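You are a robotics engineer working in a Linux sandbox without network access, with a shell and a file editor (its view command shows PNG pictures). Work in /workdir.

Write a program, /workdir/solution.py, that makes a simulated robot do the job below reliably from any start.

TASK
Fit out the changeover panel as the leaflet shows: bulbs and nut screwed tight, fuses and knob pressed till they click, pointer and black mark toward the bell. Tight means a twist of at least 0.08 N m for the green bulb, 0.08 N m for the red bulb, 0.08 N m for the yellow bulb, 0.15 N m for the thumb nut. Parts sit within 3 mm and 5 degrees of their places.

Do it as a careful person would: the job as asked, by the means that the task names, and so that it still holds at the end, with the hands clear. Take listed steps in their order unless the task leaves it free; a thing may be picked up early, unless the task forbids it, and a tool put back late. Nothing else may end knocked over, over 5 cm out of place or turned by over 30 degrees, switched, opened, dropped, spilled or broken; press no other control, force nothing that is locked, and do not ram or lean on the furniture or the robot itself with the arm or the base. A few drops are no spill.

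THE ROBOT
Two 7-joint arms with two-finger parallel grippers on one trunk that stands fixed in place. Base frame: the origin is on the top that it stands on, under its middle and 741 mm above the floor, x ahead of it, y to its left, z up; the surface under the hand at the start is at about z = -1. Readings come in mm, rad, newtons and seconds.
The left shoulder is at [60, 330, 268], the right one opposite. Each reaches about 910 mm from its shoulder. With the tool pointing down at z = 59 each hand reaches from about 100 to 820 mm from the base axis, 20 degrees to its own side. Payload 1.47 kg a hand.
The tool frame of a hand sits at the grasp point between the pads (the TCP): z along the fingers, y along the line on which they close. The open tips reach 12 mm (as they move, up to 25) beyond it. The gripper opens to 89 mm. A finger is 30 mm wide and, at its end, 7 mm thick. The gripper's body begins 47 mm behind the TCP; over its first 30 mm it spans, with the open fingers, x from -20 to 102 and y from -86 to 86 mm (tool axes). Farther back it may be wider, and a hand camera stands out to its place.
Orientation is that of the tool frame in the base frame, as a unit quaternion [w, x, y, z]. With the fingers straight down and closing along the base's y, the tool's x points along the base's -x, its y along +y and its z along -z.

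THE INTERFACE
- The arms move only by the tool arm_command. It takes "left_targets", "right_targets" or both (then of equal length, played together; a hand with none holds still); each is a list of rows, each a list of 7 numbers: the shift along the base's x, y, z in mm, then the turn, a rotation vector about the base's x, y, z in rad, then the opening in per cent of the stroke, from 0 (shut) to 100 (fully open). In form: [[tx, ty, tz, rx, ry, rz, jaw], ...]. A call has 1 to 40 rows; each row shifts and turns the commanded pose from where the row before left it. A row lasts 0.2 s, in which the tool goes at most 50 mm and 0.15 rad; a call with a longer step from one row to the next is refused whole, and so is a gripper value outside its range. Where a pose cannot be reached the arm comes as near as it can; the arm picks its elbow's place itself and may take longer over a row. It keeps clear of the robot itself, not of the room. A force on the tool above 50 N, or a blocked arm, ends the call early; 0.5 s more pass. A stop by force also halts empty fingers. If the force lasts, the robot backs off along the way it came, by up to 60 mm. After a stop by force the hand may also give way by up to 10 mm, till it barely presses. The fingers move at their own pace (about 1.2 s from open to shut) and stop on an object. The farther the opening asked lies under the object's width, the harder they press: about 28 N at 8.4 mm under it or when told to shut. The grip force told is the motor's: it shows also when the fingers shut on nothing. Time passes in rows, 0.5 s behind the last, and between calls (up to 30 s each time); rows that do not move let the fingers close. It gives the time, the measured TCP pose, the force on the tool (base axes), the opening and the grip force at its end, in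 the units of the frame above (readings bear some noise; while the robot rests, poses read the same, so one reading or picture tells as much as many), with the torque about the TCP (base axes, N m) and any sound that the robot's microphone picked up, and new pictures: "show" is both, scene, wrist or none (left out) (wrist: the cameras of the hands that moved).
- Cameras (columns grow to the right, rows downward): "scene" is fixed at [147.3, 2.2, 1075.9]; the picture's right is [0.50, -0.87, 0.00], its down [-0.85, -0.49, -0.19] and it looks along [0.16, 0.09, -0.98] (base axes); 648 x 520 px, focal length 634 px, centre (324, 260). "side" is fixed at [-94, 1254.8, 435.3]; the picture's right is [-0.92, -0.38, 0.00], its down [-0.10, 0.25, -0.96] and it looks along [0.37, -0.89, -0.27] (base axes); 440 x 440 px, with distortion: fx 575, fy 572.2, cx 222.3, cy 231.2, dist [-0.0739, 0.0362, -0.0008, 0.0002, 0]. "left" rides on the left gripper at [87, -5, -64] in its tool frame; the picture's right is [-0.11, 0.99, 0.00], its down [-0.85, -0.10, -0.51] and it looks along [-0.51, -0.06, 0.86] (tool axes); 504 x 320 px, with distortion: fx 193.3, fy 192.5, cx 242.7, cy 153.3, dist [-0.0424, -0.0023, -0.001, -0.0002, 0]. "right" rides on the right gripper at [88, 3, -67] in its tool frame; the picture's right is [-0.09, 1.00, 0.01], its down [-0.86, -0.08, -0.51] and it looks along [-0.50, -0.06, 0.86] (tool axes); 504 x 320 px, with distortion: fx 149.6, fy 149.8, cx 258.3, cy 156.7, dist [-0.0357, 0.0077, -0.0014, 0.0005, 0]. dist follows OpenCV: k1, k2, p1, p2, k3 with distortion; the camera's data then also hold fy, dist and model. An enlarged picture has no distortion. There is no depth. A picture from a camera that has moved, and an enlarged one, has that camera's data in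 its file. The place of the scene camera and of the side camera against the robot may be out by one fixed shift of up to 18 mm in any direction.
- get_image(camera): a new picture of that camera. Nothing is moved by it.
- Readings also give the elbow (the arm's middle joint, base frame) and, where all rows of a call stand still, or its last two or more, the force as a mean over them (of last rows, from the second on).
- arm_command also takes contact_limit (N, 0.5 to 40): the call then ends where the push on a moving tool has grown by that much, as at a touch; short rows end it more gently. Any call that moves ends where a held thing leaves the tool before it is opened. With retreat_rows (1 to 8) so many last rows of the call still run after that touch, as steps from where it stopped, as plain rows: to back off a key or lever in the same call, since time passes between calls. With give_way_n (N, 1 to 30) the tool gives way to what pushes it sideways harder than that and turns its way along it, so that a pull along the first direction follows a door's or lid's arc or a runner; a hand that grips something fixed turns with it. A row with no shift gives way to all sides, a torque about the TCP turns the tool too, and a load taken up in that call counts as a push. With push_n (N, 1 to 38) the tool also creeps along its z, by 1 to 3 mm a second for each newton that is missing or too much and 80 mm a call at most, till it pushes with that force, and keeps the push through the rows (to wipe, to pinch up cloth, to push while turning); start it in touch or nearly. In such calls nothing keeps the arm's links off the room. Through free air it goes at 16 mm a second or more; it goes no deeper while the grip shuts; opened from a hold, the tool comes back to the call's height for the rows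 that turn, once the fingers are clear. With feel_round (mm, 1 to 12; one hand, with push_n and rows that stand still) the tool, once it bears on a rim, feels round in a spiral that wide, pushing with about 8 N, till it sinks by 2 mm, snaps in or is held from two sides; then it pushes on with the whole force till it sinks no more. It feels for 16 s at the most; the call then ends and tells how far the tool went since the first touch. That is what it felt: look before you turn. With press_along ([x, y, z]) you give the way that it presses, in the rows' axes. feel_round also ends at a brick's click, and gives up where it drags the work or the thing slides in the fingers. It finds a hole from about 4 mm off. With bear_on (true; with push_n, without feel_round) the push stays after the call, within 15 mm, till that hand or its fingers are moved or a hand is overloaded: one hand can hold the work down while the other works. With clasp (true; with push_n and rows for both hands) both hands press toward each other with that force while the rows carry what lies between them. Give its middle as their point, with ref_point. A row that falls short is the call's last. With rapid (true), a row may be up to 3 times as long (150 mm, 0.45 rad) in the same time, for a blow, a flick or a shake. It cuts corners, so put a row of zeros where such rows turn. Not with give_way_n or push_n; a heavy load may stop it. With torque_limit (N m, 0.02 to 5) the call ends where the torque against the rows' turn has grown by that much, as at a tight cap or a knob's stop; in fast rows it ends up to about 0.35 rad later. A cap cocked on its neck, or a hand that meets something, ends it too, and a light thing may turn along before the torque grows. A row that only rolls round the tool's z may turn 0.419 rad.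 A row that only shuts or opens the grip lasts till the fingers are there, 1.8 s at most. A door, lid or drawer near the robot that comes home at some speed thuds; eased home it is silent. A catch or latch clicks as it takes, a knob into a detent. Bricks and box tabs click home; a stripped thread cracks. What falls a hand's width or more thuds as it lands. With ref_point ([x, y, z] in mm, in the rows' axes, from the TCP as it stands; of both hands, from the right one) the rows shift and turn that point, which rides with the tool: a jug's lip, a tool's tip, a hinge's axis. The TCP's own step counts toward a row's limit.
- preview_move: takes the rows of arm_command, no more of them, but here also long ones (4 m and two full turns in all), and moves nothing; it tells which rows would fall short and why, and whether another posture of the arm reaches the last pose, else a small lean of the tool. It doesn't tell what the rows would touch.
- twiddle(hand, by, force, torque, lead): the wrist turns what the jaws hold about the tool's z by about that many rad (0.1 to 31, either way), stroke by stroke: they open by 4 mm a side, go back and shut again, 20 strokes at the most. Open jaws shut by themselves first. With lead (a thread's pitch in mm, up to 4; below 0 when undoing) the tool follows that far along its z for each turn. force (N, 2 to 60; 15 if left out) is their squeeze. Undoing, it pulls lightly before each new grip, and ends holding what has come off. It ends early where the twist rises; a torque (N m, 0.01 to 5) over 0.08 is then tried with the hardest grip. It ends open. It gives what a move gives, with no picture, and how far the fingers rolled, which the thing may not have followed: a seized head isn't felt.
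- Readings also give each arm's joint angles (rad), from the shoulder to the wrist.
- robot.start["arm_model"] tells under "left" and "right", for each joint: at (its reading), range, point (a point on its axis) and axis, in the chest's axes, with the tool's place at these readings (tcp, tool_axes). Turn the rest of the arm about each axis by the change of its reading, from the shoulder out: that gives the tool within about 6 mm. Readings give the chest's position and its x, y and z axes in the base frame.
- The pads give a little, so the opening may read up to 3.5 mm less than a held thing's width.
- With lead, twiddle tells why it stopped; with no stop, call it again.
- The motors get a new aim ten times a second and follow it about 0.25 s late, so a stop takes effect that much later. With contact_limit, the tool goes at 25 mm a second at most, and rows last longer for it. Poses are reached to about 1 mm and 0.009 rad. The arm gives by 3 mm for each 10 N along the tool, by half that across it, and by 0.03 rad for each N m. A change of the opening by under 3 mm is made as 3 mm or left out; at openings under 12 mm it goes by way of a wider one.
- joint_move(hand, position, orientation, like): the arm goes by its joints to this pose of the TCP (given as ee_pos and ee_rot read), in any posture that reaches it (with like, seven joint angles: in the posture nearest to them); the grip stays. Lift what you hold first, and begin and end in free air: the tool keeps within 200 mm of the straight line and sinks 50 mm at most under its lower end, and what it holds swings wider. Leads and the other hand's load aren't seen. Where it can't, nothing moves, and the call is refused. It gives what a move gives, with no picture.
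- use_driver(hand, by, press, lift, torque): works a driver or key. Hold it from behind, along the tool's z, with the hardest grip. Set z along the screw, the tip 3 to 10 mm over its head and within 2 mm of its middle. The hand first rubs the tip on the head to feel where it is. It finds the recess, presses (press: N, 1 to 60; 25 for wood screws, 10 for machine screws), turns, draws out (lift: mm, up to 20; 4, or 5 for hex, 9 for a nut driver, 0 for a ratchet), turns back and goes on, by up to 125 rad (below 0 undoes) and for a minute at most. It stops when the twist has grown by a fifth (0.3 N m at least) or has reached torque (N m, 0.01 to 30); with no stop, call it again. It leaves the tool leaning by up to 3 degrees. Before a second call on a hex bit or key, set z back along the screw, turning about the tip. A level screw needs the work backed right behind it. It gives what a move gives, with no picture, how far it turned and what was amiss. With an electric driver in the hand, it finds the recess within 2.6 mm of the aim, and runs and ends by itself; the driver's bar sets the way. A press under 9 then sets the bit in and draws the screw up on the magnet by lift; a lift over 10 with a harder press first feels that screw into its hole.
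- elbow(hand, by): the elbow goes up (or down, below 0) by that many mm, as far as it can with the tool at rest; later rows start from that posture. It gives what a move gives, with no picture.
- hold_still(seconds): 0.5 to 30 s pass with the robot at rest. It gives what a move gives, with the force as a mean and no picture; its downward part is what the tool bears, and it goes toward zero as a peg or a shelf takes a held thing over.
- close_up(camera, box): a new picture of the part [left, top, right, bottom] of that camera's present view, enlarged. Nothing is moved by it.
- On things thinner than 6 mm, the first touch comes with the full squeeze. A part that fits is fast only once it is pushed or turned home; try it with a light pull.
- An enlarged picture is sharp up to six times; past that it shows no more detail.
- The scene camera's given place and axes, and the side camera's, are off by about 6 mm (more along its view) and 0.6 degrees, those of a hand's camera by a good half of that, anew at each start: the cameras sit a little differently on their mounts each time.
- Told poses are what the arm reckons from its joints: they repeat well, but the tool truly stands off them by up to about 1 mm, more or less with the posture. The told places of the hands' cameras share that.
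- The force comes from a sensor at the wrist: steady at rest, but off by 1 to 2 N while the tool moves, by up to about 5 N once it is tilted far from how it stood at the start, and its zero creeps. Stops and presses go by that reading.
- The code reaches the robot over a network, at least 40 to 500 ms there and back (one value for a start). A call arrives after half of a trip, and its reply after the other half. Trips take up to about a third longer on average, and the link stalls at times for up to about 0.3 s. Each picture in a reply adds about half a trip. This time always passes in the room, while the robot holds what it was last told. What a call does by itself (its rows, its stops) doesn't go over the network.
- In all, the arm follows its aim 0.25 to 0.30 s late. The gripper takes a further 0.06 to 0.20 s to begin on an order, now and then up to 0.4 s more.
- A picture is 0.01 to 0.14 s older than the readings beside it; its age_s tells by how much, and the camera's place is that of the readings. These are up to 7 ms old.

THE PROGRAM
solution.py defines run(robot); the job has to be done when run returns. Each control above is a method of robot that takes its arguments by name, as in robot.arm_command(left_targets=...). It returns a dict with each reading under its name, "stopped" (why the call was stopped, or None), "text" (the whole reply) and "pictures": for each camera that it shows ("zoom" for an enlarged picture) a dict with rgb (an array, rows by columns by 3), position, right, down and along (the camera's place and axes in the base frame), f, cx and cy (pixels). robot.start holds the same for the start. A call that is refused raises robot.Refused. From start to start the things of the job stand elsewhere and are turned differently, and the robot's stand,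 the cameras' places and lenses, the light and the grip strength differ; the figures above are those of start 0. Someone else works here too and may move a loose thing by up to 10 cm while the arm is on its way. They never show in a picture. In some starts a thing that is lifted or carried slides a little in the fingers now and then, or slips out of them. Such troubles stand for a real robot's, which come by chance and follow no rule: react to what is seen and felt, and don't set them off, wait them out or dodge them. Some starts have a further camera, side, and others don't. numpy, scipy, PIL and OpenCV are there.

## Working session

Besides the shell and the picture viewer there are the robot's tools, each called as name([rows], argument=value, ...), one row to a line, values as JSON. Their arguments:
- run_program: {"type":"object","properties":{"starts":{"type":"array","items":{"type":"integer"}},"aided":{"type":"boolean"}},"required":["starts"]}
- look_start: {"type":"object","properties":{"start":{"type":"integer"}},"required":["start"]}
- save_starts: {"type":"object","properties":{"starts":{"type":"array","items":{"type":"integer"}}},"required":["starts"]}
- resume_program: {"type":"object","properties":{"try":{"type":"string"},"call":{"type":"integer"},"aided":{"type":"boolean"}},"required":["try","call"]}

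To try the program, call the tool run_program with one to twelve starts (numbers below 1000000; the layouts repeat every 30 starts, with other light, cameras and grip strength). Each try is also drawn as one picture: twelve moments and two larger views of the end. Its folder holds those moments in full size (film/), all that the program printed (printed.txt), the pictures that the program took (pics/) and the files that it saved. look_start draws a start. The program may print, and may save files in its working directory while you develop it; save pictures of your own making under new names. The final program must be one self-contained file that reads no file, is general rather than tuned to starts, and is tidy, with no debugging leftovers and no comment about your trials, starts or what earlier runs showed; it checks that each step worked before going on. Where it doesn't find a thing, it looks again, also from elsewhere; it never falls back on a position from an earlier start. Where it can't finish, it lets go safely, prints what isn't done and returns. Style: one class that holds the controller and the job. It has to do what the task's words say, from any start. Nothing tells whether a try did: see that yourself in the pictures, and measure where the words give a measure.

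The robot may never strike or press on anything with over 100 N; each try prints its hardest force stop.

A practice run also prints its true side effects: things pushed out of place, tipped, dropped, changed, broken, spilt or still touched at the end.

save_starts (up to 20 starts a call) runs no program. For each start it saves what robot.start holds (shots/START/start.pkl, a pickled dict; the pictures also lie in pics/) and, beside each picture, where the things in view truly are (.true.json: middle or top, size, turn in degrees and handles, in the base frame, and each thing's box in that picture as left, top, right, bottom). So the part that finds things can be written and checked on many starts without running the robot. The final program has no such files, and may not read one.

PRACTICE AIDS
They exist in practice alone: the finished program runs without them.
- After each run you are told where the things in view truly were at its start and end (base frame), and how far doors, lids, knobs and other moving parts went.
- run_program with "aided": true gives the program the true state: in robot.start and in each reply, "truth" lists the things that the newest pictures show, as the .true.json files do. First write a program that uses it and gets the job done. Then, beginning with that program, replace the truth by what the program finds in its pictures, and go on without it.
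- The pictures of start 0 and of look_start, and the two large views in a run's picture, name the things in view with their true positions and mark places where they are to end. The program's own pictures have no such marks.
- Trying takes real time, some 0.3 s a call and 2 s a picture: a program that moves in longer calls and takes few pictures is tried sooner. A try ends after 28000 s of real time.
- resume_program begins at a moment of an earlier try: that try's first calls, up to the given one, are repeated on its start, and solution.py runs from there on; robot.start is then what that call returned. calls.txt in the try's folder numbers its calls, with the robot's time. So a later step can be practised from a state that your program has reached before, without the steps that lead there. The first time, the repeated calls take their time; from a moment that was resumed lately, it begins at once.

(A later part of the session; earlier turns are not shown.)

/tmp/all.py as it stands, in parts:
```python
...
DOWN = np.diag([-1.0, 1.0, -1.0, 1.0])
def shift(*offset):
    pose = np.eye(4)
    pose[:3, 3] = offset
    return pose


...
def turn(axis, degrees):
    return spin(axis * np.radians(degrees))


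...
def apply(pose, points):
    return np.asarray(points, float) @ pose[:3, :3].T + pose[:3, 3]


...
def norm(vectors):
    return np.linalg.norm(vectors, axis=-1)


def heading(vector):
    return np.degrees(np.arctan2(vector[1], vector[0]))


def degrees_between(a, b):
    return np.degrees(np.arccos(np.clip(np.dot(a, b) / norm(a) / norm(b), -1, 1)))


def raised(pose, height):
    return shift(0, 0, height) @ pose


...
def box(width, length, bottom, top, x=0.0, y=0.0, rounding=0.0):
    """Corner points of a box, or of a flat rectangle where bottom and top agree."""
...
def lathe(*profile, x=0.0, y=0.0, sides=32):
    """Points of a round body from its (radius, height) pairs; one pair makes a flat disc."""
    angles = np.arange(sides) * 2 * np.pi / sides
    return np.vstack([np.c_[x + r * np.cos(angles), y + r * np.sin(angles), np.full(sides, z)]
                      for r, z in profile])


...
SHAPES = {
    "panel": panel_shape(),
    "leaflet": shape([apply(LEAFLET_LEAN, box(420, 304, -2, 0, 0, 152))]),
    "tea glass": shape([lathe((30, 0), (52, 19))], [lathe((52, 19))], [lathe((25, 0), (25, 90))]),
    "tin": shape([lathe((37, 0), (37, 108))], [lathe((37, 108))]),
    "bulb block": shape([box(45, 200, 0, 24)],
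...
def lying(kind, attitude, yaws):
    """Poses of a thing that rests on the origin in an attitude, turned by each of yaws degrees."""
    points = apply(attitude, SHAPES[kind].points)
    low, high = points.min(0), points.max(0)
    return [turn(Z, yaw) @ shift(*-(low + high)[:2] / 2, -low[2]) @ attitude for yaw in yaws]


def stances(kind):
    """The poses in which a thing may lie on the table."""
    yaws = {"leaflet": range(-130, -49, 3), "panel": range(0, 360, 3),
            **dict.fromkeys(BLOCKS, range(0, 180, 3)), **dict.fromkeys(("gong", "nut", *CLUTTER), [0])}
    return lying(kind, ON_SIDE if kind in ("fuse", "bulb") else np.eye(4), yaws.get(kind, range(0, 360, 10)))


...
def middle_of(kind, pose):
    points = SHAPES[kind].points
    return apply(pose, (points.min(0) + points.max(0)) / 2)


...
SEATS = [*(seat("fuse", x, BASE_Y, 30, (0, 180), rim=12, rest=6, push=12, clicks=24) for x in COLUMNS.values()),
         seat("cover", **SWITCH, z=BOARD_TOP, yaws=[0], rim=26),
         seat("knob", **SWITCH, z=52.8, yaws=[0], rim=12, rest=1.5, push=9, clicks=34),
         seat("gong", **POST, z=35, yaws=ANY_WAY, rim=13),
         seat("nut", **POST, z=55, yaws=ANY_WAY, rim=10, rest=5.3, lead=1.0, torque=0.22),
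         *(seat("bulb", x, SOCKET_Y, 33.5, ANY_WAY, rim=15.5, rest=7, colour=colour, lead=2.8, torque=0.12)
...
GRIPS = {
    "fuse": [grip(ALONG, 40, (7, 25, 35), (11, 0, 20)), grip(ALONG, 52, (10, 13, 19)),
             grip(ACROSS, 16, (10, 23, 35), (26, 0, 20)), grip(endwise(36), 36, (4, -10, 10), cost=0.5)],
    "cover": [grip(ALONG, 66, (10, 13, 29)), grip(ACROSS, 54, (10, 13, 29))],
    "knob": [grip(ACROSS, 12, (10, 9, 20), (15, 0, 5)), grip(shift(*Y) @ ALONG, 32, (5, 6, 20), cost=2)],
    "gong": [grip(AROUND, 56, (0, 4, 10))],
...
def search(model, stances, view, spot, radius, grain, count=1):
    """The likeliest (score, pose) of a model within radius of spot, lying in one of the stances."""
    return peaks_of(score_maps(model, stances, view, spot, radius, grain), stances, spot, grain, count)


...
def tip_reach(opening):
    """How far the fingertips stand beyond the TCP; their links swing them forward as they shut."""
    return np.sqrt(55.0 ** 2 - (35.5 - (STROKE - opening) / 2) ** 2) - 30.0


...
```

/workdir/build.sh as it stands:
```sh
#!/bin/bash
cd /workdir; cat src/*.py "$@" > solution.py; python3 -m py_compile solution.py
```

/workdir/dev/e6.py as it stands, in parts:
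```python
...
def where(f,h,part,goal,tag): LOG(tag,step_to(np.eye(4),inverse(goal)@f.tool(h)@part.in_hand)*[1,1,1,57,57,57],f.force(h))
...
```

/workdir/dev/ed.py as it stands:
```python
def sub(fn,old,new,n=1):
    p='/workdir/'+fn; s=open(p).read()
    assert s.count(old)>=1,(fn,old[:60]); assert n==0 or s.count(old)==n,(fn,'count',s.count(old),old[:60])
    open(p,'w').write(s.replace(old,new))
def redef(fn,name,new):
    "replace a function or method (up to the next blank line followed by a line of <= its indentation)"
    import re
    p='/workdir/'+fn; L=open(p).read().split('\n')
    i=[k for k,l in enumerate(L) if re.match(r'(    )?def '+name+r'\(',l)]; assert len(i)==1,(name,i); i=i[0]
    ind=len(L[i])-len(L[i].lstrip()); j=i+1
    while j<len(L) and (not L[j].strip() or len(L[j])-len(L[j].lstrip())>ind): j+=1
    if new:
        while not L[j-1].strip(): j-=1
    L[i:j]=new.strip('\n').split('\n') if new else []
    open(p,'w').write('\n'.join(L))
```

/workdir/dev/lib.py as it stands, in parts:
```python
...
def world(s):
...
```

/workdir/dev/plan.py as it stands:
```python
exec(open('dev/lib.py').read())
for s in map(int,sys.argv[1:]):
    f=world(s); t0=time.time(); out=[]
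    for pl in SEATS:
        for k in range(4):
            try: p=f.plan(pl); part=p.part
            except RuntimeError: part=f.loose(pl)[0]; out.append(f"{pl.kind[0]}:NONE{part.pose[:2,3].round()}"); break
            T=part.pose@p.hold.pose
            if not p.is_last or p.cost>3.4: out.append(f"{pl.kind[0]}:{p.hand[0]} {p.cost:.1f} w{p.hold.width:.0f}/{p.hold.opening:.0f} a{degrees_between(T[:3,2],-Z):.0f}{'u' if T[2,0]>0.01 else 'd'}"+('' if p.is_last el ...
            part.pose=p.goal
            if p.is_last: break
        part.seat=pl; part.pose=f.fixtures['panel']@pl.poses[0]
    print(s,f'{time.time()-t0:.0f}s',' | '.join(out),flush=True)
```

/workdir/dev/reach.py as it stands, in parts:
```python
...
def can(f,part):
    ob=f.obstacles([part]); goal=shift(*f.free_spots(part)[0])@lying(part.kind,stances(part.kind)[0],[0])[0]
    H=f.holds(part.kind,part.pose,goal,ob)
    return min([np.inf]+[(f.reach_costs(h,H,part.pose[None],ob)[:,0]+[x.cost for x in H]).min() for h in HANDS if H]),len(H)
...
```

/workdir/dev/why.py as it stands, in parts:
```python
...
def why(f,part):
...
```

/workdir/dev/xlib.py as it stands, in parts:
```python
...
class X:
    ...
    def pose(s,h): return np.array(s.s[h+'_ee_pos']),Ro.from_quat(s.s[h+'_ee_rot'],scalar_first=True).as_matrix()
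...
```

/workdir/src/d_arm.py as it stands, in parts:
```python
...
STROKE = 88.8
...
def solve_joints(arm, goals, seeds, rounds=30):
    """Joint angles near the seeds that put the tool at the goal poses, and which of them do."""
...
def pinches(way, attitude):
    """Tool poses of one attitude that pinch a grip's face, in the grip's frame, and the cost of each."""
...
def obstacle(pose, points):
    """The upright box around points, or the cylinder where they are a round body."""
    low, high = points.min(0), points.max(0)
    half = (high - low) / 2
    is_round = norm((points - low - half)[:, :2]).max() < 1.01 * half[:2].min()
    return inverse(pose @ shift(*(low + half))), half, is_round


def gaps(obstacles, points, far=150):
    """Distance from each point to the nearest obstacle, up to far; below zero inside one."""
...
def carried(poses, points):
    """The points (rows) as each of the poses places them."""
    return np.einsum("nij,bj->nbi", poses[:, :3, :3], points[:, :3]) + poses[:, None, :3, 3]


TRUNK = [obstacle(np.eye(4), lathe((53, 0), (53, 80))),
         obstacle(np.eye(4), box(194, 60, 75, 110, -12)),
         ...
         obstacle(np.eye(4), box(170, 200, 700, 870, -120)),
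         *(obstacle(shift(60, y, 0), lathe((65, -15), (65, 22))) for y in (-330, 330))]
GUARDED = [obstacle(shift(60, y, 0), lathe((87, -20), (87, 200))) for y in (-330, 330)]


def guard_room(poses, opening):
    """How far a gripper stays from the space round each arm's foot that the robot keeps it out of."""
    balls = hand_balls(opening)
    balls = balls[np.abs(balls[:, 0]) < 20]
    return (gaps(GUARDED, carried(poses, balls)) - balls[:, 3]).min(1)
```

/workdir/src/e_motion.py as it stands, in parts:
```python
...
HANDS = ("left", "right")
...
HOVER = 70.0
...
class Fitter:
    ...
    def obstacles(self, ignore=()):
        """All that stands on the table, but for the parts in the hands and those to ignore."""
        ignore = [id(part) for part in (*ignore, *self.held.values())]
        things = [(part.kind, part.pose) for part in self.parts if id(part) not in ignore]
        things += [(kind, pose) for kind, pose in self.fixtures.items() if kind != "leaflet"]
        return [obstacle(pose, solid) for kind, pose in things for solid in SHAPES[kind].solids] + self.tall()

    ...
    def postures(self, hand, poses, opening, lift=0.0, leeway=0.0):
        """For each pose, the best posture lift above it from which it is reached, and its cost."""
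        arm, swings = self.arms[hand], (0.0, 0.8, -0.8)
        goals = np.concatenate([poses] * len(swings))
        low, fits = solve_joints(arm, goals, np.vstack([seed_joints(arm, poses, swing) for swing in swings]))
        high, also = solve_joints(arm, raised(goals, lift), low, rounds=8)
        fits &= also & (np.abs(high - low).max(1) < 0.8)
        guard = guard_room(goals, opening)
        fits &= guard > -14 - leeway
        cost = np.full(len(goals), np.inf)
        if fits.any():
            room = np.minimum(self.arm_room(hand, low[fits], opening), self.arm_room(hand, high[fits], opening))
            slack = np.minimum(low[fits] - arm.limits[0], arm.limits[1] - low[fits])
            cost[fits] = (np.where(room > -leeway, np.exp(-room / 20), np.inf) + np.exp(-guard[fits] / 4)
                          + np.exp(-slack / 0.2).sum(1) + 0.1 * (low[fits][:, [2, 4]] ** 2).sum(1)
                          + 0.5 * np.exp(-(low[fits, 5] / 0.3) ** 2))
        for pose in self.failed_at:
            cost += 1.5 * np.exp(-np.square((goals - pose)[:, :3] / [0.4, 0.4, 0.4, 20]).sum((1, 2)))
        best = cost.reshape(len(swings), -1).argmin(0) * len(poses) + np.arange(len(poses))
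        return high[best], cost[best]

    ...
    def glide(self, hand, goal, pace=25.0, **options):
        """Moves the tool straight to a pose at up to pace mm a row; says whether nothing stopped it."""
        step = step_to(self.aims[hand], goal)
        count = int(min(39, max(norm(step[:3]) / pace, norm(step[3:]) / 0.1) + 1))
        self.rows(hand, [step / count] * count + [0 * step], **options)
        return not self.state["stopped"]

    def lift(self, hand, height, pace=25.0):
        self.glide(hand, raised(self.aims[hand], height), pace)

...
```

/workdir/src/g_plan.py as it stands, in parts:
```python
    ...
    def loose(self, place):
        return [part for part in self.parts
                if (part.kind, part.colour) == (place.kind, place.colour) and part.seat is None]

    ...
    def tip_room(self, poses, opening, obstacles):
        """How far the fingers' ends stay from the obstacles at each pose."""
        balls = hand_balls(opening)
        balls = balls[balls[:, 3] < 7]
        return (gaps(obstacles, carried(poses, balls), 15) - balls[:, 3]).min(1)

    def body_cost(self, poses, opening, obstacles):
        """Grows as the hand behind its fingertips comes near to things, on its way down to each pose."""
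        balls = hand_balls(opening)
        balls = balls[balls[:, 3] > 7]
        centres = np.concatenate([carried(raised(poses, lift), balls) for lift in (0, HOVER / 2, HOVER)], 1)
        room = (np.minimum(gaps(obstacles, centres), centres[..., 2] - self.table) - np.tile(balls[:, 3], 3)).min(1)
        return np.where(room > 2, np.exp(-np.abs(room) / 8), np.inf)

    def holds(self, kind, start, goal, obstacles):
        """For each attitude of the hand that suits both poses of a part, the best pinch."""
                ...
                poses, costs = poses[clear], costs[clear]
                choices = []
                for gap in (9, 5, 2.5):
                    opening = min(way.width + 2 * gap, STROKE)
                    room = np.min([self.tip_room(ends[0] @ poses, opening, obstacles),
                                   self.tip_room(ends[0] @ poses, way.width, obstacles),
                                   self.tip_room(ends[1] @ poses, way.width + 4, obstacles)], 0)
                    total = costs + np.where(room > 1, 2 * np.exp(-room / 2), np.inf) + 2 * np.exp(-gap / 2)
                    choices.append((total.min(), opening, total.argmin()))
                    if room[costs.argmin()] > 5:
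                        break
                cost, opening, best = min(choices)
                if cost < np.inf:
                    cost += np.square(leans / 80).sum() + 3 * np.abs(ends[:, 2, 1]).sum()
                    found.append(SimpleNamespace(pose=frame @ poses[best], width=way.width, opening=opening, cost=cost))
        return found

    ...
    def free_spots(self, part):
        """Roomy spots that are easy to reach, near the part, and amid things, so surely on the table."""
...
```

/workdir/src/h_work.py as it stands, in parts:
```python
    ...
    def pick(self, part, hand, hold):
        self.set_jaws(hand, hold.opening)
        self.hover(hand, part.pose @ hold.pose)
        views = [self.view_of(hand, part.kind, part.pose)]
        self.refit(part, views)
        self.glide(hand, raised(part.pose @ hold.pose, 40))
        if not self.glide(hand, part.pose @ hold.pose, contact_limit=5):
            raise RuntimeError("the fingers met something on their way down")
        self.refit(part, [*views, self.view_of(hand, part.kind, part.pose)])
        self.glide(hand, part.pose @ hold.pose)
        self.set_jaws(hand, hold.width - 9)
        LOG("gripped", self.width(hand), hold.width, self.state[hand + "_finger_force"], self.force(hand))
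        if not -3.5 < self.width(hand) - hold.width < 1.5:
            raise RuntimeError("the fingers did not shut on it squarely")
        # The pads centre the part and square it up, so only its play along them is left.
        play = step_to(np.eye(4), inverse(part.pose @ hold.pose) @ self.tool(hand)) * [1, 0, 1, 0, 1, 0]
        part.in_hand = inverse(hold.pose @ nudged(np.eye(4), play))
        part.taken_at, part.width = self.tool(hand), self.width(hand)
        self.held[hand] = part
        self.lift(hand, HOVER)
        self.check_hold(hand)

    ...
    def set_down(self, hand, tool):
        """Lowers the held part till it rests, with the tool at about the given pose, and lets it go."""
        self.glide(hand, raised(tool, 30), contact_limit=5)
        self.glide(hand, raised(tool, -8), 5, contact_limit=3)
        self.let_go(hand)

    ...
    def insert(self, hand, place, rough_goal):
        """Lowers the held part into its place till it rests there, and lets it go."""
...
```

run_program(starts=[6,2])

```text
start 6: the program ran to its end; ended at 201 s after 460 calls; force stops 0; side effects: none; picture: runs/030_start6/film.png
truly, at the start (base frame, mm): changeover panel middle [343.0, -205.0, 26.0], turned -80.0 degrees; switch cover middle [578.0, -526.0, 9.0], turned 176.0 degrees; bell gong middle [167.0, -396.0, 4.0], turned -77.0 degrees; green bulb middle [167.0, -153.0, 8.0], turned 122.0 degrees; red bulb middle [461.0, 74.0, 8.0], turned -6.0 degrees; yellow bulb middle [493.0, -154.0, 8.0], turned 31.0 degrees; porcelain fuse middle [70.0, -164.0, 5.0], turned -53.0 degrees; porcelain fuse middle [344.0, 236.0, 5.0], turned 49.0 degrees; porcelain fuse middle [126.0, 149.0, 5.0], turned -103.0 degrees; pointer knob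 middle [169.0, -296.0, 4.0], turned -180.0 degrees; thumb nut middle [449.0, -478.0, 1.0], turned 15.0 degrees; leaflet middle [660.0, -141.0, 126.0], turned -81.0 degrees; bulb block middle [306.0, 27.0, 6.0], turned -82.0 degrees; grooved block middle [325.0, 118.0, 3.0], turned -74.0 degrees
truly, at the end (base frame, mm): changeover panel middle [343.0, -205.0, 26.0], turned -80.0 degrees; switch cover middle [578.0, -526.0, 9.0], turned 176.0 degrees; bell gong middle [167.0, -396.0, 4.0], turned -77.0 degrees; green bulb middle [167.0, -153.0, 8.0], turned 122.0 degrees; red bulb middle [461.0, 74.0, 8.0], turned -6.0 degrees; yellow bulb middle [493.0, -154.0, 8.0], turned 31.0 degrees; porcelain fuse middle [70.0, -164.0, 5.0], turned -53.0 degrees; porcelain fuse middle [344.0, 236.0, 5.0], turned 49.0 degrees; porcelain fuse middle [126.0, 149.0, 5.0], turned -103.0 degrees; pointer knob middle [169.0, -296.0, 4.0], turned -180.0 degrees; thumb nut middle [449.0, -478.0, 1.0], turned 15.0 degrees; grooved block middle [325.0, 118.0, 3.0], turned -74.0 degrees; bulb block middle [306.0, 27.0, 6.0], turned -82.0 degrees; istikan tea glass middle [536.0, 343.0, 39.0], turned -65.0 degrees; tomato paste tin middle [569.0, 733.0, 51.0], turned -69.0 degrees; blue-rimmed tea saucer middle [536.0, 343.0, 3.0], turned -77.0 degrees

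start 2: the program ran to its end; ended at 314 s after 460 calls; force stops 0; side effects: none; picture: runs/030_start2/film.png
truly, at the start (base frame, mm): changeover panel middle [273.0, -43.0, 29.0], turned -81.0 degrees; switch cover middle [333.0, -263.0, 11.0], turned 148.0 degrees; bell gong middle [257.0, -484.0, 6.0], turned 180.0 degrees; green bulb middle [111.0, -45.0, 10.0], turned 165.0 degrees; red bulb middle [480.0, 39.0, 10.0], turned 97.0 degrees; yellow bulb middle [452.0, 198.0, 10.0], turned 65.0 degrees; porcelain fuse middle [41.0, 204.0, 7.0], turned 12.0 degrees; porcelain fuse middle [202.0, 381.0, 7.0], turned -170.0 degrees; porcelain fuse middle [284.0, 364.0, 7.0], turned -13.0 degrees; pointer knob middle [220.0, -265.0, 7.0], turned 151.0 degrees; thumb nut middle [262.0, -409.0, 3.0], turned -54.0 degrees; leaflet middle [631.0, -9.0, 129.0], turned -81.0 degrees; bulb block middle [261.0, 182.0, 8.0], turned -81.0 degrees; grooved block middle [286.0, 287.0, 6.0], turned -89.0 degrees; broad beans tin middle [730.0, -497.0, 50.0], turned -43.0 degrees
truly, at the end (base frame, mm): changeover panel middle [273.0, -43.0, 29.0], turned -81.0 degrees; switch cover middle [333.0, -263.0, 11.0], turned 148.0 degrees; bell gong middle [257.0, -484.0, 6.0], turned 180.0 degrees; green bulb middle [111.0, -45.0, 10.0], turned 165.0 degrees; red bulb middle [480.0, 39.0, 10.0], turned 97.0 degrees; yellow bulb middle [452.0, 198.0, 10.0], turned 65.0 degrees; porcelain fuse middle [41.0, 204.0, 7.0], turned 12.0 degrees; porcelain fuse middle [202.0, 381.0, 7.0], turned -170.0 degrees; porcelain fuse middle [284.0, 364.0, 7.0], turned -13.0 degrees; pointer knob middle [220.0, -265.0, 7.0], turned 151.0 degrees; thumb nut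 middle [262.0, -409.0, 3.0], turned -54.0 degrees; bulb block middle [261.0, 182.0, 8.0], turned -81.0 degrees; grooved block middle [286.0, 287.0, 6.0], turned -89.0 degrees; tomato paste tin middle [506.0, 894.0, 54.0], turned -68.0 degrees; leaflet middle [631.0, -9.0, 129.0], turned -81.0 degrees; scrap tray middle [95.0, 1061.0, 7.0], turned -81.0 degrees
```

```bash
cd /workdir && cat runs/027*/log.txt; cat > dev/probe2.py <<'EOF'
exec(open('dev/lib.py').read())
from scipy.optimize import least_squares
P=[];W=[]
for run,w in (('026',88.8),('027',26.5)):
  for fn in glob.glob(f'/workdir/runs/{run}_*/probe.pkl'):
    for h,ax,p,d,t,q in pickle.load(open(fn,'rb')):
        m=re.search(r"short: row 3 \(row 3: the arm would meet the (?:robot's body|other arm); short by ([\d.]+) mm",t)
        if m and ax[1]==(-330 if h=='left' else 330): P.append(shift(*(-ax-d*(175-float(m[1]))))@p); W.append(w)
P=np.array(P); W=np.array(W); print(len(P),(W<50).sum())
def dist(x,nb,nf):
    H=x[4*nb:].reshape(-1,4); S=x[:4*nb].reshape(-1,4)
    H=np.tile(H,(len(P),1,1)); H[:,:nf,1]+=W[:,None]/2; H[:,:nf,2]+=tip_reach(W)[:,None]; H=np.concatenate([H,H*[1,-1,1,1]],1)
    c=np.einsum('nij,nbj->nbi',P[:,:3,:3],H[...,:3])+P[:,None,:3,3]; return (norm(c[:,:,None]-S[:,:3])-S[:,3]-H[...,3:])
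if __name__=='__main__':
  rng=np.random.default_rng(0); R=[]
  for it in range(14):
    nb=6;nf=3
    x0=np.r_[18,0,60,57,-30,0,40,57,9,0,116,57,-25,0,110,50,0,0,170,55,0,0,220,60, 10,5,-10,19, -10,5,-10,19, 0,26,-70,26, 0,30,-95,35, -47,0,-83,18, 0,0,-175,45, 96,0,-70,12,0,14,-130,40]
    r=least_squares(lambda x:np.r_[dist(x,nb,nf).min((1,2)),0.05*(x-x0)],x0+rng.normal(size=len(x0))*6*(it>0),loss='soft_l1',max_nfev=50)
    R.append((r.cost,r.x))
  R.sort(key=lambda a:a[0]); print([round(a[0]) for a in R])
  for c,x in R[:2]:
    d=dist(x,nb,nf); e=d.min((1,2)); print(np.percentile(e,[1,10,50,90,99])); print(np.c_[x.reshape(-1,4).round(),np.r_[np.bincount(d.min(1).argmin(1),minlength=nb),np.bincount(d.min(2).argmin(1)%8,minlength=8)]])
EOF
python3 dev/probe2.py
```

```text
283 0
[199, 199, 202, 202, 205, 205, 207, 207, 207, 207, 207, 210, 217, 229]
[-4.78 -1.67 -0.02  1.85  5.91]
[[  19.    2.   59.   56.  225.]
 [ -27.   -2.   41.   61.    2.]
 [   8.   -6.  114.   58.   52.]
 [ -25.    1.   92.   58.    4.]
 [  -1.    0.  171.   59.    0.]
 [  -1.  -13.  217.   61.    0.]
 [  11.    4.  -10.   19.   29.]
 [  -7.    4.  -13.   23.  117.]
 [   0.   27.  -72.   26.   76.]
 [   4.   26.  -87.   31.    0.]
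 [ -46.   12.  -82.   19.   56.]
 [  -8.    6. -175.   44.    0.]
 [  96.   13.  -68.   11.    5.]
 [   4.   19. -132.   40.    0.]]
[-4.99 -1.71  0.02  1.84  5.69]
[[  18.    1.   60.   57.  230.]
 [ -28.   -0.   39.   59.    2.]
 [   9.   -6.  115.   57.   45.]
 [ -12.    1.   97.   56.    6.]
 [   1.   -1.  169.   55.    0.]
 [   1.   -1.  224.   61.    0.]
 [  10.    4.  -10.   20.   28.]
 [  -7.    4.  -13.   23.  119.]
 [   0.   27.  -70.   26.   77.]
 [  -0.   31.  -92.   36.    0.]
 [ -47.  -12.  -82.   18.   53.]
 [   2.    0. -173.   44.    0.]
 [  98.   13.  -69.   12.    6.]
 [  -1.   10. -128.   39.    0.]]cat: 'runs/027*/log.txt': No such file or directory
```

```bash
cd /workdir && cat runs/030*/log.txt; sed -i "s/'027',26.5/'030',26.5/" dev/probe2.py; python3 dev/probe2.py
```

```text
[29 c11] 25.70
[182 c20] 25.90
[27 c11] 26.10
[125 c20] 26.40
1097 814
[1168, 1414, 1436, 1438, 1443, 1450, 1451, 1453, 1455, 1461, 1492, 1497, 1514, 1744]
[-4.81 -2.42  0.01  2.53  5.01]
[[  17.   -0.   63.   60.  712.]
 [ -29.    1.   53.   60.   23.]
 [  15.   -0.  135.   50.  151.]
 [ -19.    0.   82.   60.   73.]
 [  -9.   -0.  142.   57.   82.]
 [   7.   -1.  189.   54.   56.]
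 [   6.    1.  -12.   24.  122.]
 [  -9.    2.   -9.   20.  326.]
 [  -0.   27.  -69.   23.   84.]
 [   1.   49.  -48.   25.  295.]
 [ -42.  -11.  -89.   24.  143.]
 [   0.    0. -175.   45.    0.]
 [ 101.    8.  -77.   16.  127.]
 [   0.   14. -130.   40.    0.]]
[-8.16 -2.71  0.    2.62  5.69]
[[  17.   -0.   61.   60.  689.]
 [ -26.   -0.   69.   62.   77.]
 [  15.   -1.  133.   51.  158.]
 [ -11.   -0.  118.   58.   51.]
 [  -8.   -0.  148.   58.   66.]
 [   7.   -1.  189.   54.   56.]
 [   7.    1.  -10.   22.  114.]
 [  -8.    2.   -8.   20.  329.]
 [  -0.   41.  -70.   20.  344.]
 [   4.   28.  -56.   37.   50.]
 [ -43.  -11.  -87.   23.  135.]
 [   0.    0. -175.   45.    0.]
 [ 103.  -10.  -80.   14.  125.]
 [   0.   14. -130.   40.    0.]]
```

```bash
cd /workdir && python3 - <<'EOF'
import sys; sys.path.insert(0,'dev')
from ed import *
sub('src/d_arm.py','''GUARDED = [obstacle(shift(60, y, 0), lathe((87, -20), (87, 200))) for y in (-330, 330)]
''','')
sub('src/d_arm.py','''TRUNK = [''','''FEET = np.array([(60, 330, 0), (60, -330, 0)])
TRUNK = [''')
sub('src/d_arm.py','''*(obstacle(shift(60, y, 0), lathe((65, -15), (65, 22))) for y in (-330, 330))]''','''*(obstacle(shift(*foot), lathe((65, -15), (65, 22))) for foot in FEET)]''')
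redef('src/d_arm.py','guard_room','''
def guard_room(poses, opening):
    """How much nearer to an arm's foot the robot would let the hand come, at each pose."""
    tip, gap = tip_reach(opening), opening / 2
    side = np.array([(7, gap + 2, tip - 11, 23), (-9, gap + 2, tip - 9, 20), (0, gap + 27, tip - 69, 23),
                     (0, 49, -48, 25), (-42, 11, -89, 24), (101, 8, -77, 16), (0, 14, -130, 40), (0, 0, -175, 45)])
    hand = np.vstack([side, side * [1, -1, 1, 1]])
    foot = np.array([(17, 0, 63, 60), (-28, 0, 65, 61), (15, 0, 135, 50), (-9, 0, 142, 57), (7, 0, 189, 54)])
    spans = norm(carried(poses, hand)[:, :, None, None] - FEET[:, None] - foot[:, :3])
    return ((spans - foot[:, 3]).min((2, 3)) - hand[:, 3]).min(1)


def above(poses, height):
    """Tool poses lifted by height; beside an arm's foot they also draw back the way that the hand leans."""
    is_beside = norm(poses[..., None, :2, 3] - FEET[:, :2]).min(-1, keepdims=True) < 150
    lifted = raised(poses, height)
    lifted[..., :2, 3] -= height * is_beside * poses[..., :2, 2]
    return lifted
''')
sub('src/e_motion.py','solve_joints(arm, raised(goals, lift), low, rounds=8)','solve_joints(arm, above(goals, lift), low, rounds=8)')
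sub('src/e_motion.py','''        guard = guard_room(goals, opening)
        fits &= guard > -14 - leeway
''','''        guard = np.min([guard_room(above(goals, share * lift), opening) for share in (0, 0.3, 0.7)], 0)
        fits &= guard > -2 - leeway
''')
sub('src/e_motion.py','np.exp(-guard[fits] / 4)','4 * np.exp(-guard[fits] / 3)')
sub('src/g_plan.py','carried(raised(poses, lift), balls)','carried(above(poses, lift), balls)')
sub('src/g_plan.py','''                    choices.append((total.min(), opening, total.argmin()))
                    if room[costs.argmin()] > 5:
''','''                    guard = guard_room(ends[0] @ poses, opening) if is_beside else 99 + 0 * room
                    total += 4 * np.exp(-guard / 3)
                    choices.append((total.min(), opening, total.argmin()))
                    if np.minimum(room, guard / 2)[costs.argmin()] > 5:
''') if 0 else 0
sub('src/h_work.py','self.glide(hand, raised(part.pose @ hold.pose, 40))','self.glide(hand, above(part.pose @ hold.pose, 40))')
sub('src/e_motion.py','self.glide(hand, raised(self.aims[hand], height), pace)','self.glide(hand, above(self.aims[hand], height), pace)')
sub('src/h_work.py','''        self.glide(hand, raised(tool, 30), contact_limit=5)
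        self.glide(hand, raised(tool, -8), 5, contact_limit=3)''','''        self.glide(hand, above(tool, 30), contact_limit=5)
        self.glide(hand, above(tool, -8), 5, contact_limit=3)''')
EOF
cat > dev/t.py <<'EOF'
__name__='x'; exec(open('dev/why.py').read())
for s in (6,18,36,0,10,3):
  f=world(s)
  for p in f.parts:
    if norm(middle_of(p.kind,p.pose)[:2]-FEET[:,:2]).min()>135: continue
    print(s,p.kind,middle_of(p.kind,p.pose))
    ob=f.obstacles([p]); goal=shift(*f.free_spots(p)[0])@lying(p.kind,stances(p.kind)[0],[0])[0]; R=[]
    for h in f.holds(p.kind,p.pose,goal,ob):
        T=(p.pose@h.pose)[None]; c=[f.postures(a,T,h.opening,HOVER)[1][0] for a in HANDS]; b=f.body_cost(T,h.opening,ob)[0]
        R.append((h.cost+b+min(c),f'   {h.width}/{h.opening} z{T[0,:3,2]} x{T[0,:3,0]} {h.cost:.1f} body {b:.1f} guard {np.array([guard_room(above(T,z),h.opening)[0] for z in (0,20,50,70)]).round()} {np.array(c)}'))
    for r in sorted(R)[:3]: print(f'{r[0]:.1f}',r[1])
EOF
python3 dev/t.py
```

```text
6 gong [ 167. -396.    4.]
1.3    56/74 z[-0.42  0.26 -0.87] x[ 0.73 -0.46 -0.5 ] 0.6 body 0.1 guard [33. 36. 48. 60.] [ inf 0.58]
1.3    56/74 z[-0.48  0.15 -0.87] x[ 0.83 -0.25 -0.5 ] 0.6 body 0.1 guard [23. 26. 39. 51.] [ inf 0.62]
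1.3    56/74 z[-0.34  0.37 -0.87] x[ 0.59 -0.63 -0.5 ] 0.6 body 0.1 guard [29. 32. 44. 57.] [ inf 0.63]
6 knob [ 169.  -297.     4.6]
2.9    12/30 z[-0.   -0.71 -0.71] x[-0.   -0.71  0.71] 1.1 body 0.1 guard [ 4.  6. 16. 30.] [1.72  inf]
inf    12/30 z[ 0.    0.26 -0.97] x[-0.   -0.97 -0.26] 0.3 body 0.1 guard [-38. -31. -29. -29.] [inf inf]
inf    12/30 z[ 0.    0.5  -0.87] x[-0.   -0.87 -0.5 ] 0.6 body 0.5 guard [-41. -34. -22. -19.] [inf inf]
18 knob [ 140.   -269.02    5.6 ]
4.7    12/30 z[-0.5   0.01 -0.87] x[ 0.87 -0.02 -0.5 ] 0.6 body 0.5 guard [ 2.  1. 10. 22.] [3.51  inf]
6.4    32/42 z[-0.01 -0.5  -0.87] x[ 0.02  0.87 -0.5 ] 2.8 body 0.1 guard [ 3.  2. 11. 23.] [3.5 inf]
7.1    12/30 z[-0.71  0.01 -0.71] x[-0.71  0.01  0.71] 1.1 body 0.0 guard [-1.  3. 19. 36.] [5.97 6.58]
36 bulb [114.  243.   11.1]
4.5    28/46 z[-0.22  0.7  -0.68] x[-0.53  0.5   0.68] 3.0 body 0.1 guard [ 6. 15. 38. 57.] [2.05 1.53]
4.8    28/46 z[-0.07  0.54 -0.84] x[ 0.57 -0.67 -0.48] 2.5 body 0.3 guard [ 4.  8. 24. 39.] [2.18 1.94]
inf    28/46 z[ 0.  0. -1.] x[ 0.53 -0.85  0.  ] 0.0 body 0.0 guard [-28. -30. -26. -30.] [inf inf]
36 fuse [ 16. 233.   8.]
1.8    40/58 z[-0.16  0.21 -0.97] x[ 0.58 -0.77 -0.26] 0.6 body 0.0 guard [10. 18. 21. 27.] [ inf 1.19]
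2.2    40/58 z[-0.16  0.21 -0.97] x[-0.58  0.77  0.26] 0.6 body 0.0 guard [ 7.  6. 14. 22.] [inf 1.6]
2.4    40/58 z[-0.3   0.4  -0.87] x[-0.52  0.69  0.5 ] 1.1 body 0.0 guard [13. 20. 30. 40.] [1.69 1.27]
0 knob [ 159.38 -249.21    9.6 ]
2.8    32/50 z[-0.39 -0.31 -0.87] x[ 0.68  0.53 -0.5 ] 2.5 body 0.1 guard [32. 36. 50. 62.] [0.2  0.51]
2.8    32/50 z[-0.2  -0.16 -0.97] x[ 0.76  0.59 -0.26] 2.2 body 0.0 guard [25. 30. 36. 44.] [0.63  inf]
3.3    32/50 z[-0.56 -0.44 -0.71] x[-0.56 -0.44  0.71] 2.9 body 0.0 guard [32. 41. 61. 78.] [0.42 0.82]
10 knob [  83.57 -452.18    1.6 ]
1.4    12/30 z[ 0.29  0.41 -0.87] x[-0.5  -0.71 -0.5 ] 0.6 body 0.0 guard [35. 39. 49. 58.] [ inf 0.75]
1.9    12/30 z[ 0.41  0.58 -0.71] x[0.41 0.58 0.71] 1.1 body 0.0 guard [35. 41. 56. 68.] [inf 0.8]
2.1    12/30 z[ 0.29  0.41 -0.87] x[0.5  0.71 0.5 ] 0.6 body 0.0 guard [23. 30. 37. 46.] [ inf 1.41]
3 fuse [ 92. 220.  10.]
1.2    40/58 z[-0.1   0.24 -0.97] x[ 0.38 -0.89 -0.26] 0.6 body 0.0 guard [42. 47. 53. 59.] [ inf 0.57]
1.5    52/70 z[-0.2   0.46 -0.87] x[ 0.34 -0.8  -0.5 ] 0.6 body 0.1 guard [22. 26. 40. 53.] [0.81 0.8 ]
1.7    40/58 z[-0.2   0.46 -0.87] x[ 0.34 -0.8  -0.5 ] 1.1 body 0.2 guard [48. 53. 67. 79.] [0.44 0.75]
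```

```bash
cd /workdir && python3 - <<'EOF'
import sys; sys.path.insert(0,'dev')
from ed import *
redef('src/d_arm.py','above','''
def beside_foot(poses):
    return norm(poses[..., None, :2, 3] - FEET[:, :2]).min(-1) < 150


def above(poses, height):
    """Tool poses lifted by height; beside an arm's foot they also draw back the way that the hand leans."""
    lifted = raised(poses, height)
    lifted[..., :2, 3] -= height * beside_foot(poses)[..., None] * poses[..., :2, 2]
    return lifted


def guard_cost(poses, opening):
    """Grows steeply as the way down to each pose nears what the robot allows beside an arm's foot."""
    room = np.min([guard_room(above(poses, height), opening) for height in (0, 20, 50)], 0)
    return 4 * np.exp(-room / 3)
''')
sub('src/e_motion.py','''        guard = np.min([guard_room(above(goals, share * lift), opening) for share in (0, 0.3, 0.7)], 0)
        fits &= guard > -2 - leeway
''','''        guard = guard_cost(goals, opening)
        fits &= guard < 8 + 4 * leeway
''')
sub('src/e_motion.py','4 * np.exp(-guard[fits] / 3)','guard[fits]')
redef('src/g_plan.py','holds','''
    def best_pinch(self, way, attitude, ends, obstacles):
        """Cost, opening and tool pose of the best pinch in one attitude, for a grip's frame at both its ends."""
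        poses, costs = pinches(way, attitude)
        corners = box(30, way.width + 14, *[tip_reach(way.width)] * 2)
        clear = np.all([carried(end @ poses, corners)[..., 2].min(1) > self.table + 1.5 for end in ends], 0)
        poses, costs, best = poses[clear], costs[clear], (np.inf, None, None)
        for gap in (9, 5, 2.5) if clear.any() else ():
            opening = min(way.width + 2 * gap, STROKE)
            room = np.min([self.tip_room(ends[0] @ poses, opening, obstacles),
                           self.tip_room(ends[0] @ poses, way.width, obstacles),
                           self.tip_room(ends[1] @ poses, way.width + 4, obstacles)], 0)
            total = costs + np.where(room > 1, 2 * np.exp(-room / 2), np.inf) + 2 * np.exp(-gap / 2)
            if beside_foot(ends[0]):
                total += guard_cost(ends[0] @ poses, opening) / 2
            if total.min() < best[0]:
                best = total.min(), opening, poses[total.argmin()]
            if best[0] < costs.min() + 0.2:
                break
        return best

    def holds(self, kind, start, goal, obstacles):
        """For each attitude of the hand that suits both poses of a part, the best pinch."""
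        found = []
        stride = 5 if degrees_between(start[2, :3], goal[2, :3]) > 30 or beside_foot(start) else 15
        for way in GRIPS[kind]:
            for tilt, frame in itertools.product(range(-180, 180, stride), way.frames):
                attitude = turn(Y, tilt) @ DOWN
                ends = np.array([start, goal]) @ frame
                leans = np.degrees(np.arccos(np.clip(-(ends @ attitude)[:, 2, 2], -1, 1)))
                if leans.max() > 66 or np.abs(ends[:, 2, 1]).max() > 0.4:
                    continue
                cost, opening, pose = self.best_pinch(way, attitude, ends, obstacles)
                if cost < np.inf:
                    cost += np.square(leans / 80).sum() + 3 * np.abs(ends[:, 2, 1]).sum()
                    found.append(SimpleNamespace(pose=frame @ pose, width=way.width, opening=opening, cost=cost))
        return found
''')
EOF
python3 dev/t.py | head -16
cat > dev/reach2.py <<'EOF'
exec(open('dev/reach.py').read().split('rng=')[0])
rng=np.random.default_rng(int(sys.argv[1])); C=[]
for s in range(int(sys.argv[1]),int(sys.argv[2])):
    f=world(s)
    for pl in SEATS[2:8]:
        part=f.loose(pl)[0]; P0=part.pose; m=middle_of(part.kind,P0)*[1,1,0]
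        for k in range(2):
            for _ in range(200):
                an=rng.uniform(0,6.28); ctr=[*FEET,0*X][rng.integers(3)]; part.pose=shift(*(ctr+rng.uniform(100,125)*np.array([np.cos(an),np.sin(an),0])))@turn(Z,rng.uniform(0,360))@shift(*-m)@P0
                pts=apply(part.pose,SHAPES[part.kind].points); pts[:,2]=f.table+3
                if gaps(f.obstacles([part]),np.vstack([pts,pts.mean(0)])).min()>10 and pts[:,0].min()>-10: break
            c,nh=can(f,part); C.append(c)
            if c>6: print(s,k,part.kind,middle_of(part.kind,part.pose)[:2].round(),round(heading(part.pose[:,1])),round(c,1),nh,flush=True)
        part.pose=P0
print(len(C))
EOF
(python3 dev/reach2.py 0 10 > /tmp/p0 2>&1 & python3 dev/reach2.py 10 20 > /tmp/p1 2>&1; wait); cat /tmp/p0 /tmp/p1
```

```text
6 gong [ 167. -396.    4.]
1.3    56/74 z[-0.42  0.26 -0.87] x[ 0.73 -0.46 -0.5 ] 0.6 body 0.1 guard [33. 36. 48. 60.] [ inf 0.58]
1.3    56/74 z[-0.48  0.15 -0.87] x[ 0.83 -0.25 -0.5 ] 0.6 body 0.1 guard [23. 26. 39. 51.] [ inf 0.62]
1.3    56/74 z[-0.34  0.37 -0.87] x[ 0.59 -0.63 -0.5 ] 0.6 body 0.1 guard [29. 32. 44. 57.] [ inf 0.63]
6 knob [ 169.  -297.     4.6]
2.2    12/30 z[-0.   -0.71 -0.71] x[-0.   -0.71  0.71] 1.4 body 0.1 guard [ 8.  8. 20. 33.] [0.79  inf]
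2.4    12/30 z[-0.   -0.57 -0.82] x[-0.   -0.82  0.57] 1.5 body 0.0 guard [10. 13. 21. 32.] [0.88 1.57]
2.4    12/30 z[-0.   -0.64 -0.77] x[-0.   -0.77  0.64] 1.4 body 0.0 guard [ 7.  9. 19. 31.] [1.01  inf]
18 knob [ 140.   -269.02    5.6 ]
2.0    12/30 z[-0.42  0.01 -0.91] x[ 0.91 -0.02 -0.42] 1.1 body 0.2 guard [11. 10. 17. 27.] [0.74  inf]
2.3    12/30 z[-0.34  0.01 -0.94] x[ 0.94 -0.02 -0.34] 0.9 body 0.0 guard [10.  8. 12. 21.] [1.29  inf]
2.5    12/22 z[-0.5   0.01 -0.87] x[ 0.87 -0.02 -0.5 ] 1.2 body 0.5 guard [ 8.  7. 17. 29.] [0.83 1.51]
36 bulb [114.  243.   11.1]
1.7    28/46 z[-0.22  0.36 -0.91] x[ 0.48 -0.77 -0.42] 0.4 body 0.2 guard [11. 11. 20. 31.] [inf 1.1]
3.9    28/46 z[-0.42  0.23 -0.88] x[ 0.39 -0.83 -0.41] 2.4 body 0.6 guard [11. 11. 22. 33.] [ inf 0.89]
3.9    28/46 z[-0.03  0.48 -0.88] x[ 0.57 -0.71 -0.41] 2.6 body 0.1 guard [ 9. 12. 25. 38.] [ inf 1.22]
120
120
```

```bash
cd /workdir && python3 dev/plan.py 6 18 36 && ./build.sh dev/dbg.py dev/main.py
```

```text
6 55s f:r 3.1 w40/58 a0d [130 167]>[132 180] | f:l 4.5 w36/54 a0d [  59 -150]>[141  64] | k:l 3.3 w12/30 a45u [ 169 -296]>[151 -60] | b:l 2.6 w28/46 a0d [ 183 -179]>[ 150 -210] | b:r 2.3 w28/46 a0d [431  77]>[485  54] | b:l 2.5 w28/46 a0d [ 467 -170]>[ 510 -230]
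18 37s f:l 3.5 w40/58 a25d | f:l 4.2 w52/70 a30d [189 463]>[439 444] | b:r 2.3 w28/46 a0d [475  67]>[490 110]
36 46s f:l 4.3 w52/70 a15d [ 76 563]>[152 620] | f:l 3.8 w40/58 a50u | b:r 3.5 w28/46 a25d [130 217]>[276 -65] | b:l 2.6 w28/46 a0d [378 474]>[410 410] | b:r 2.5 w28/46 a0d [414 227]>[450 270]
```

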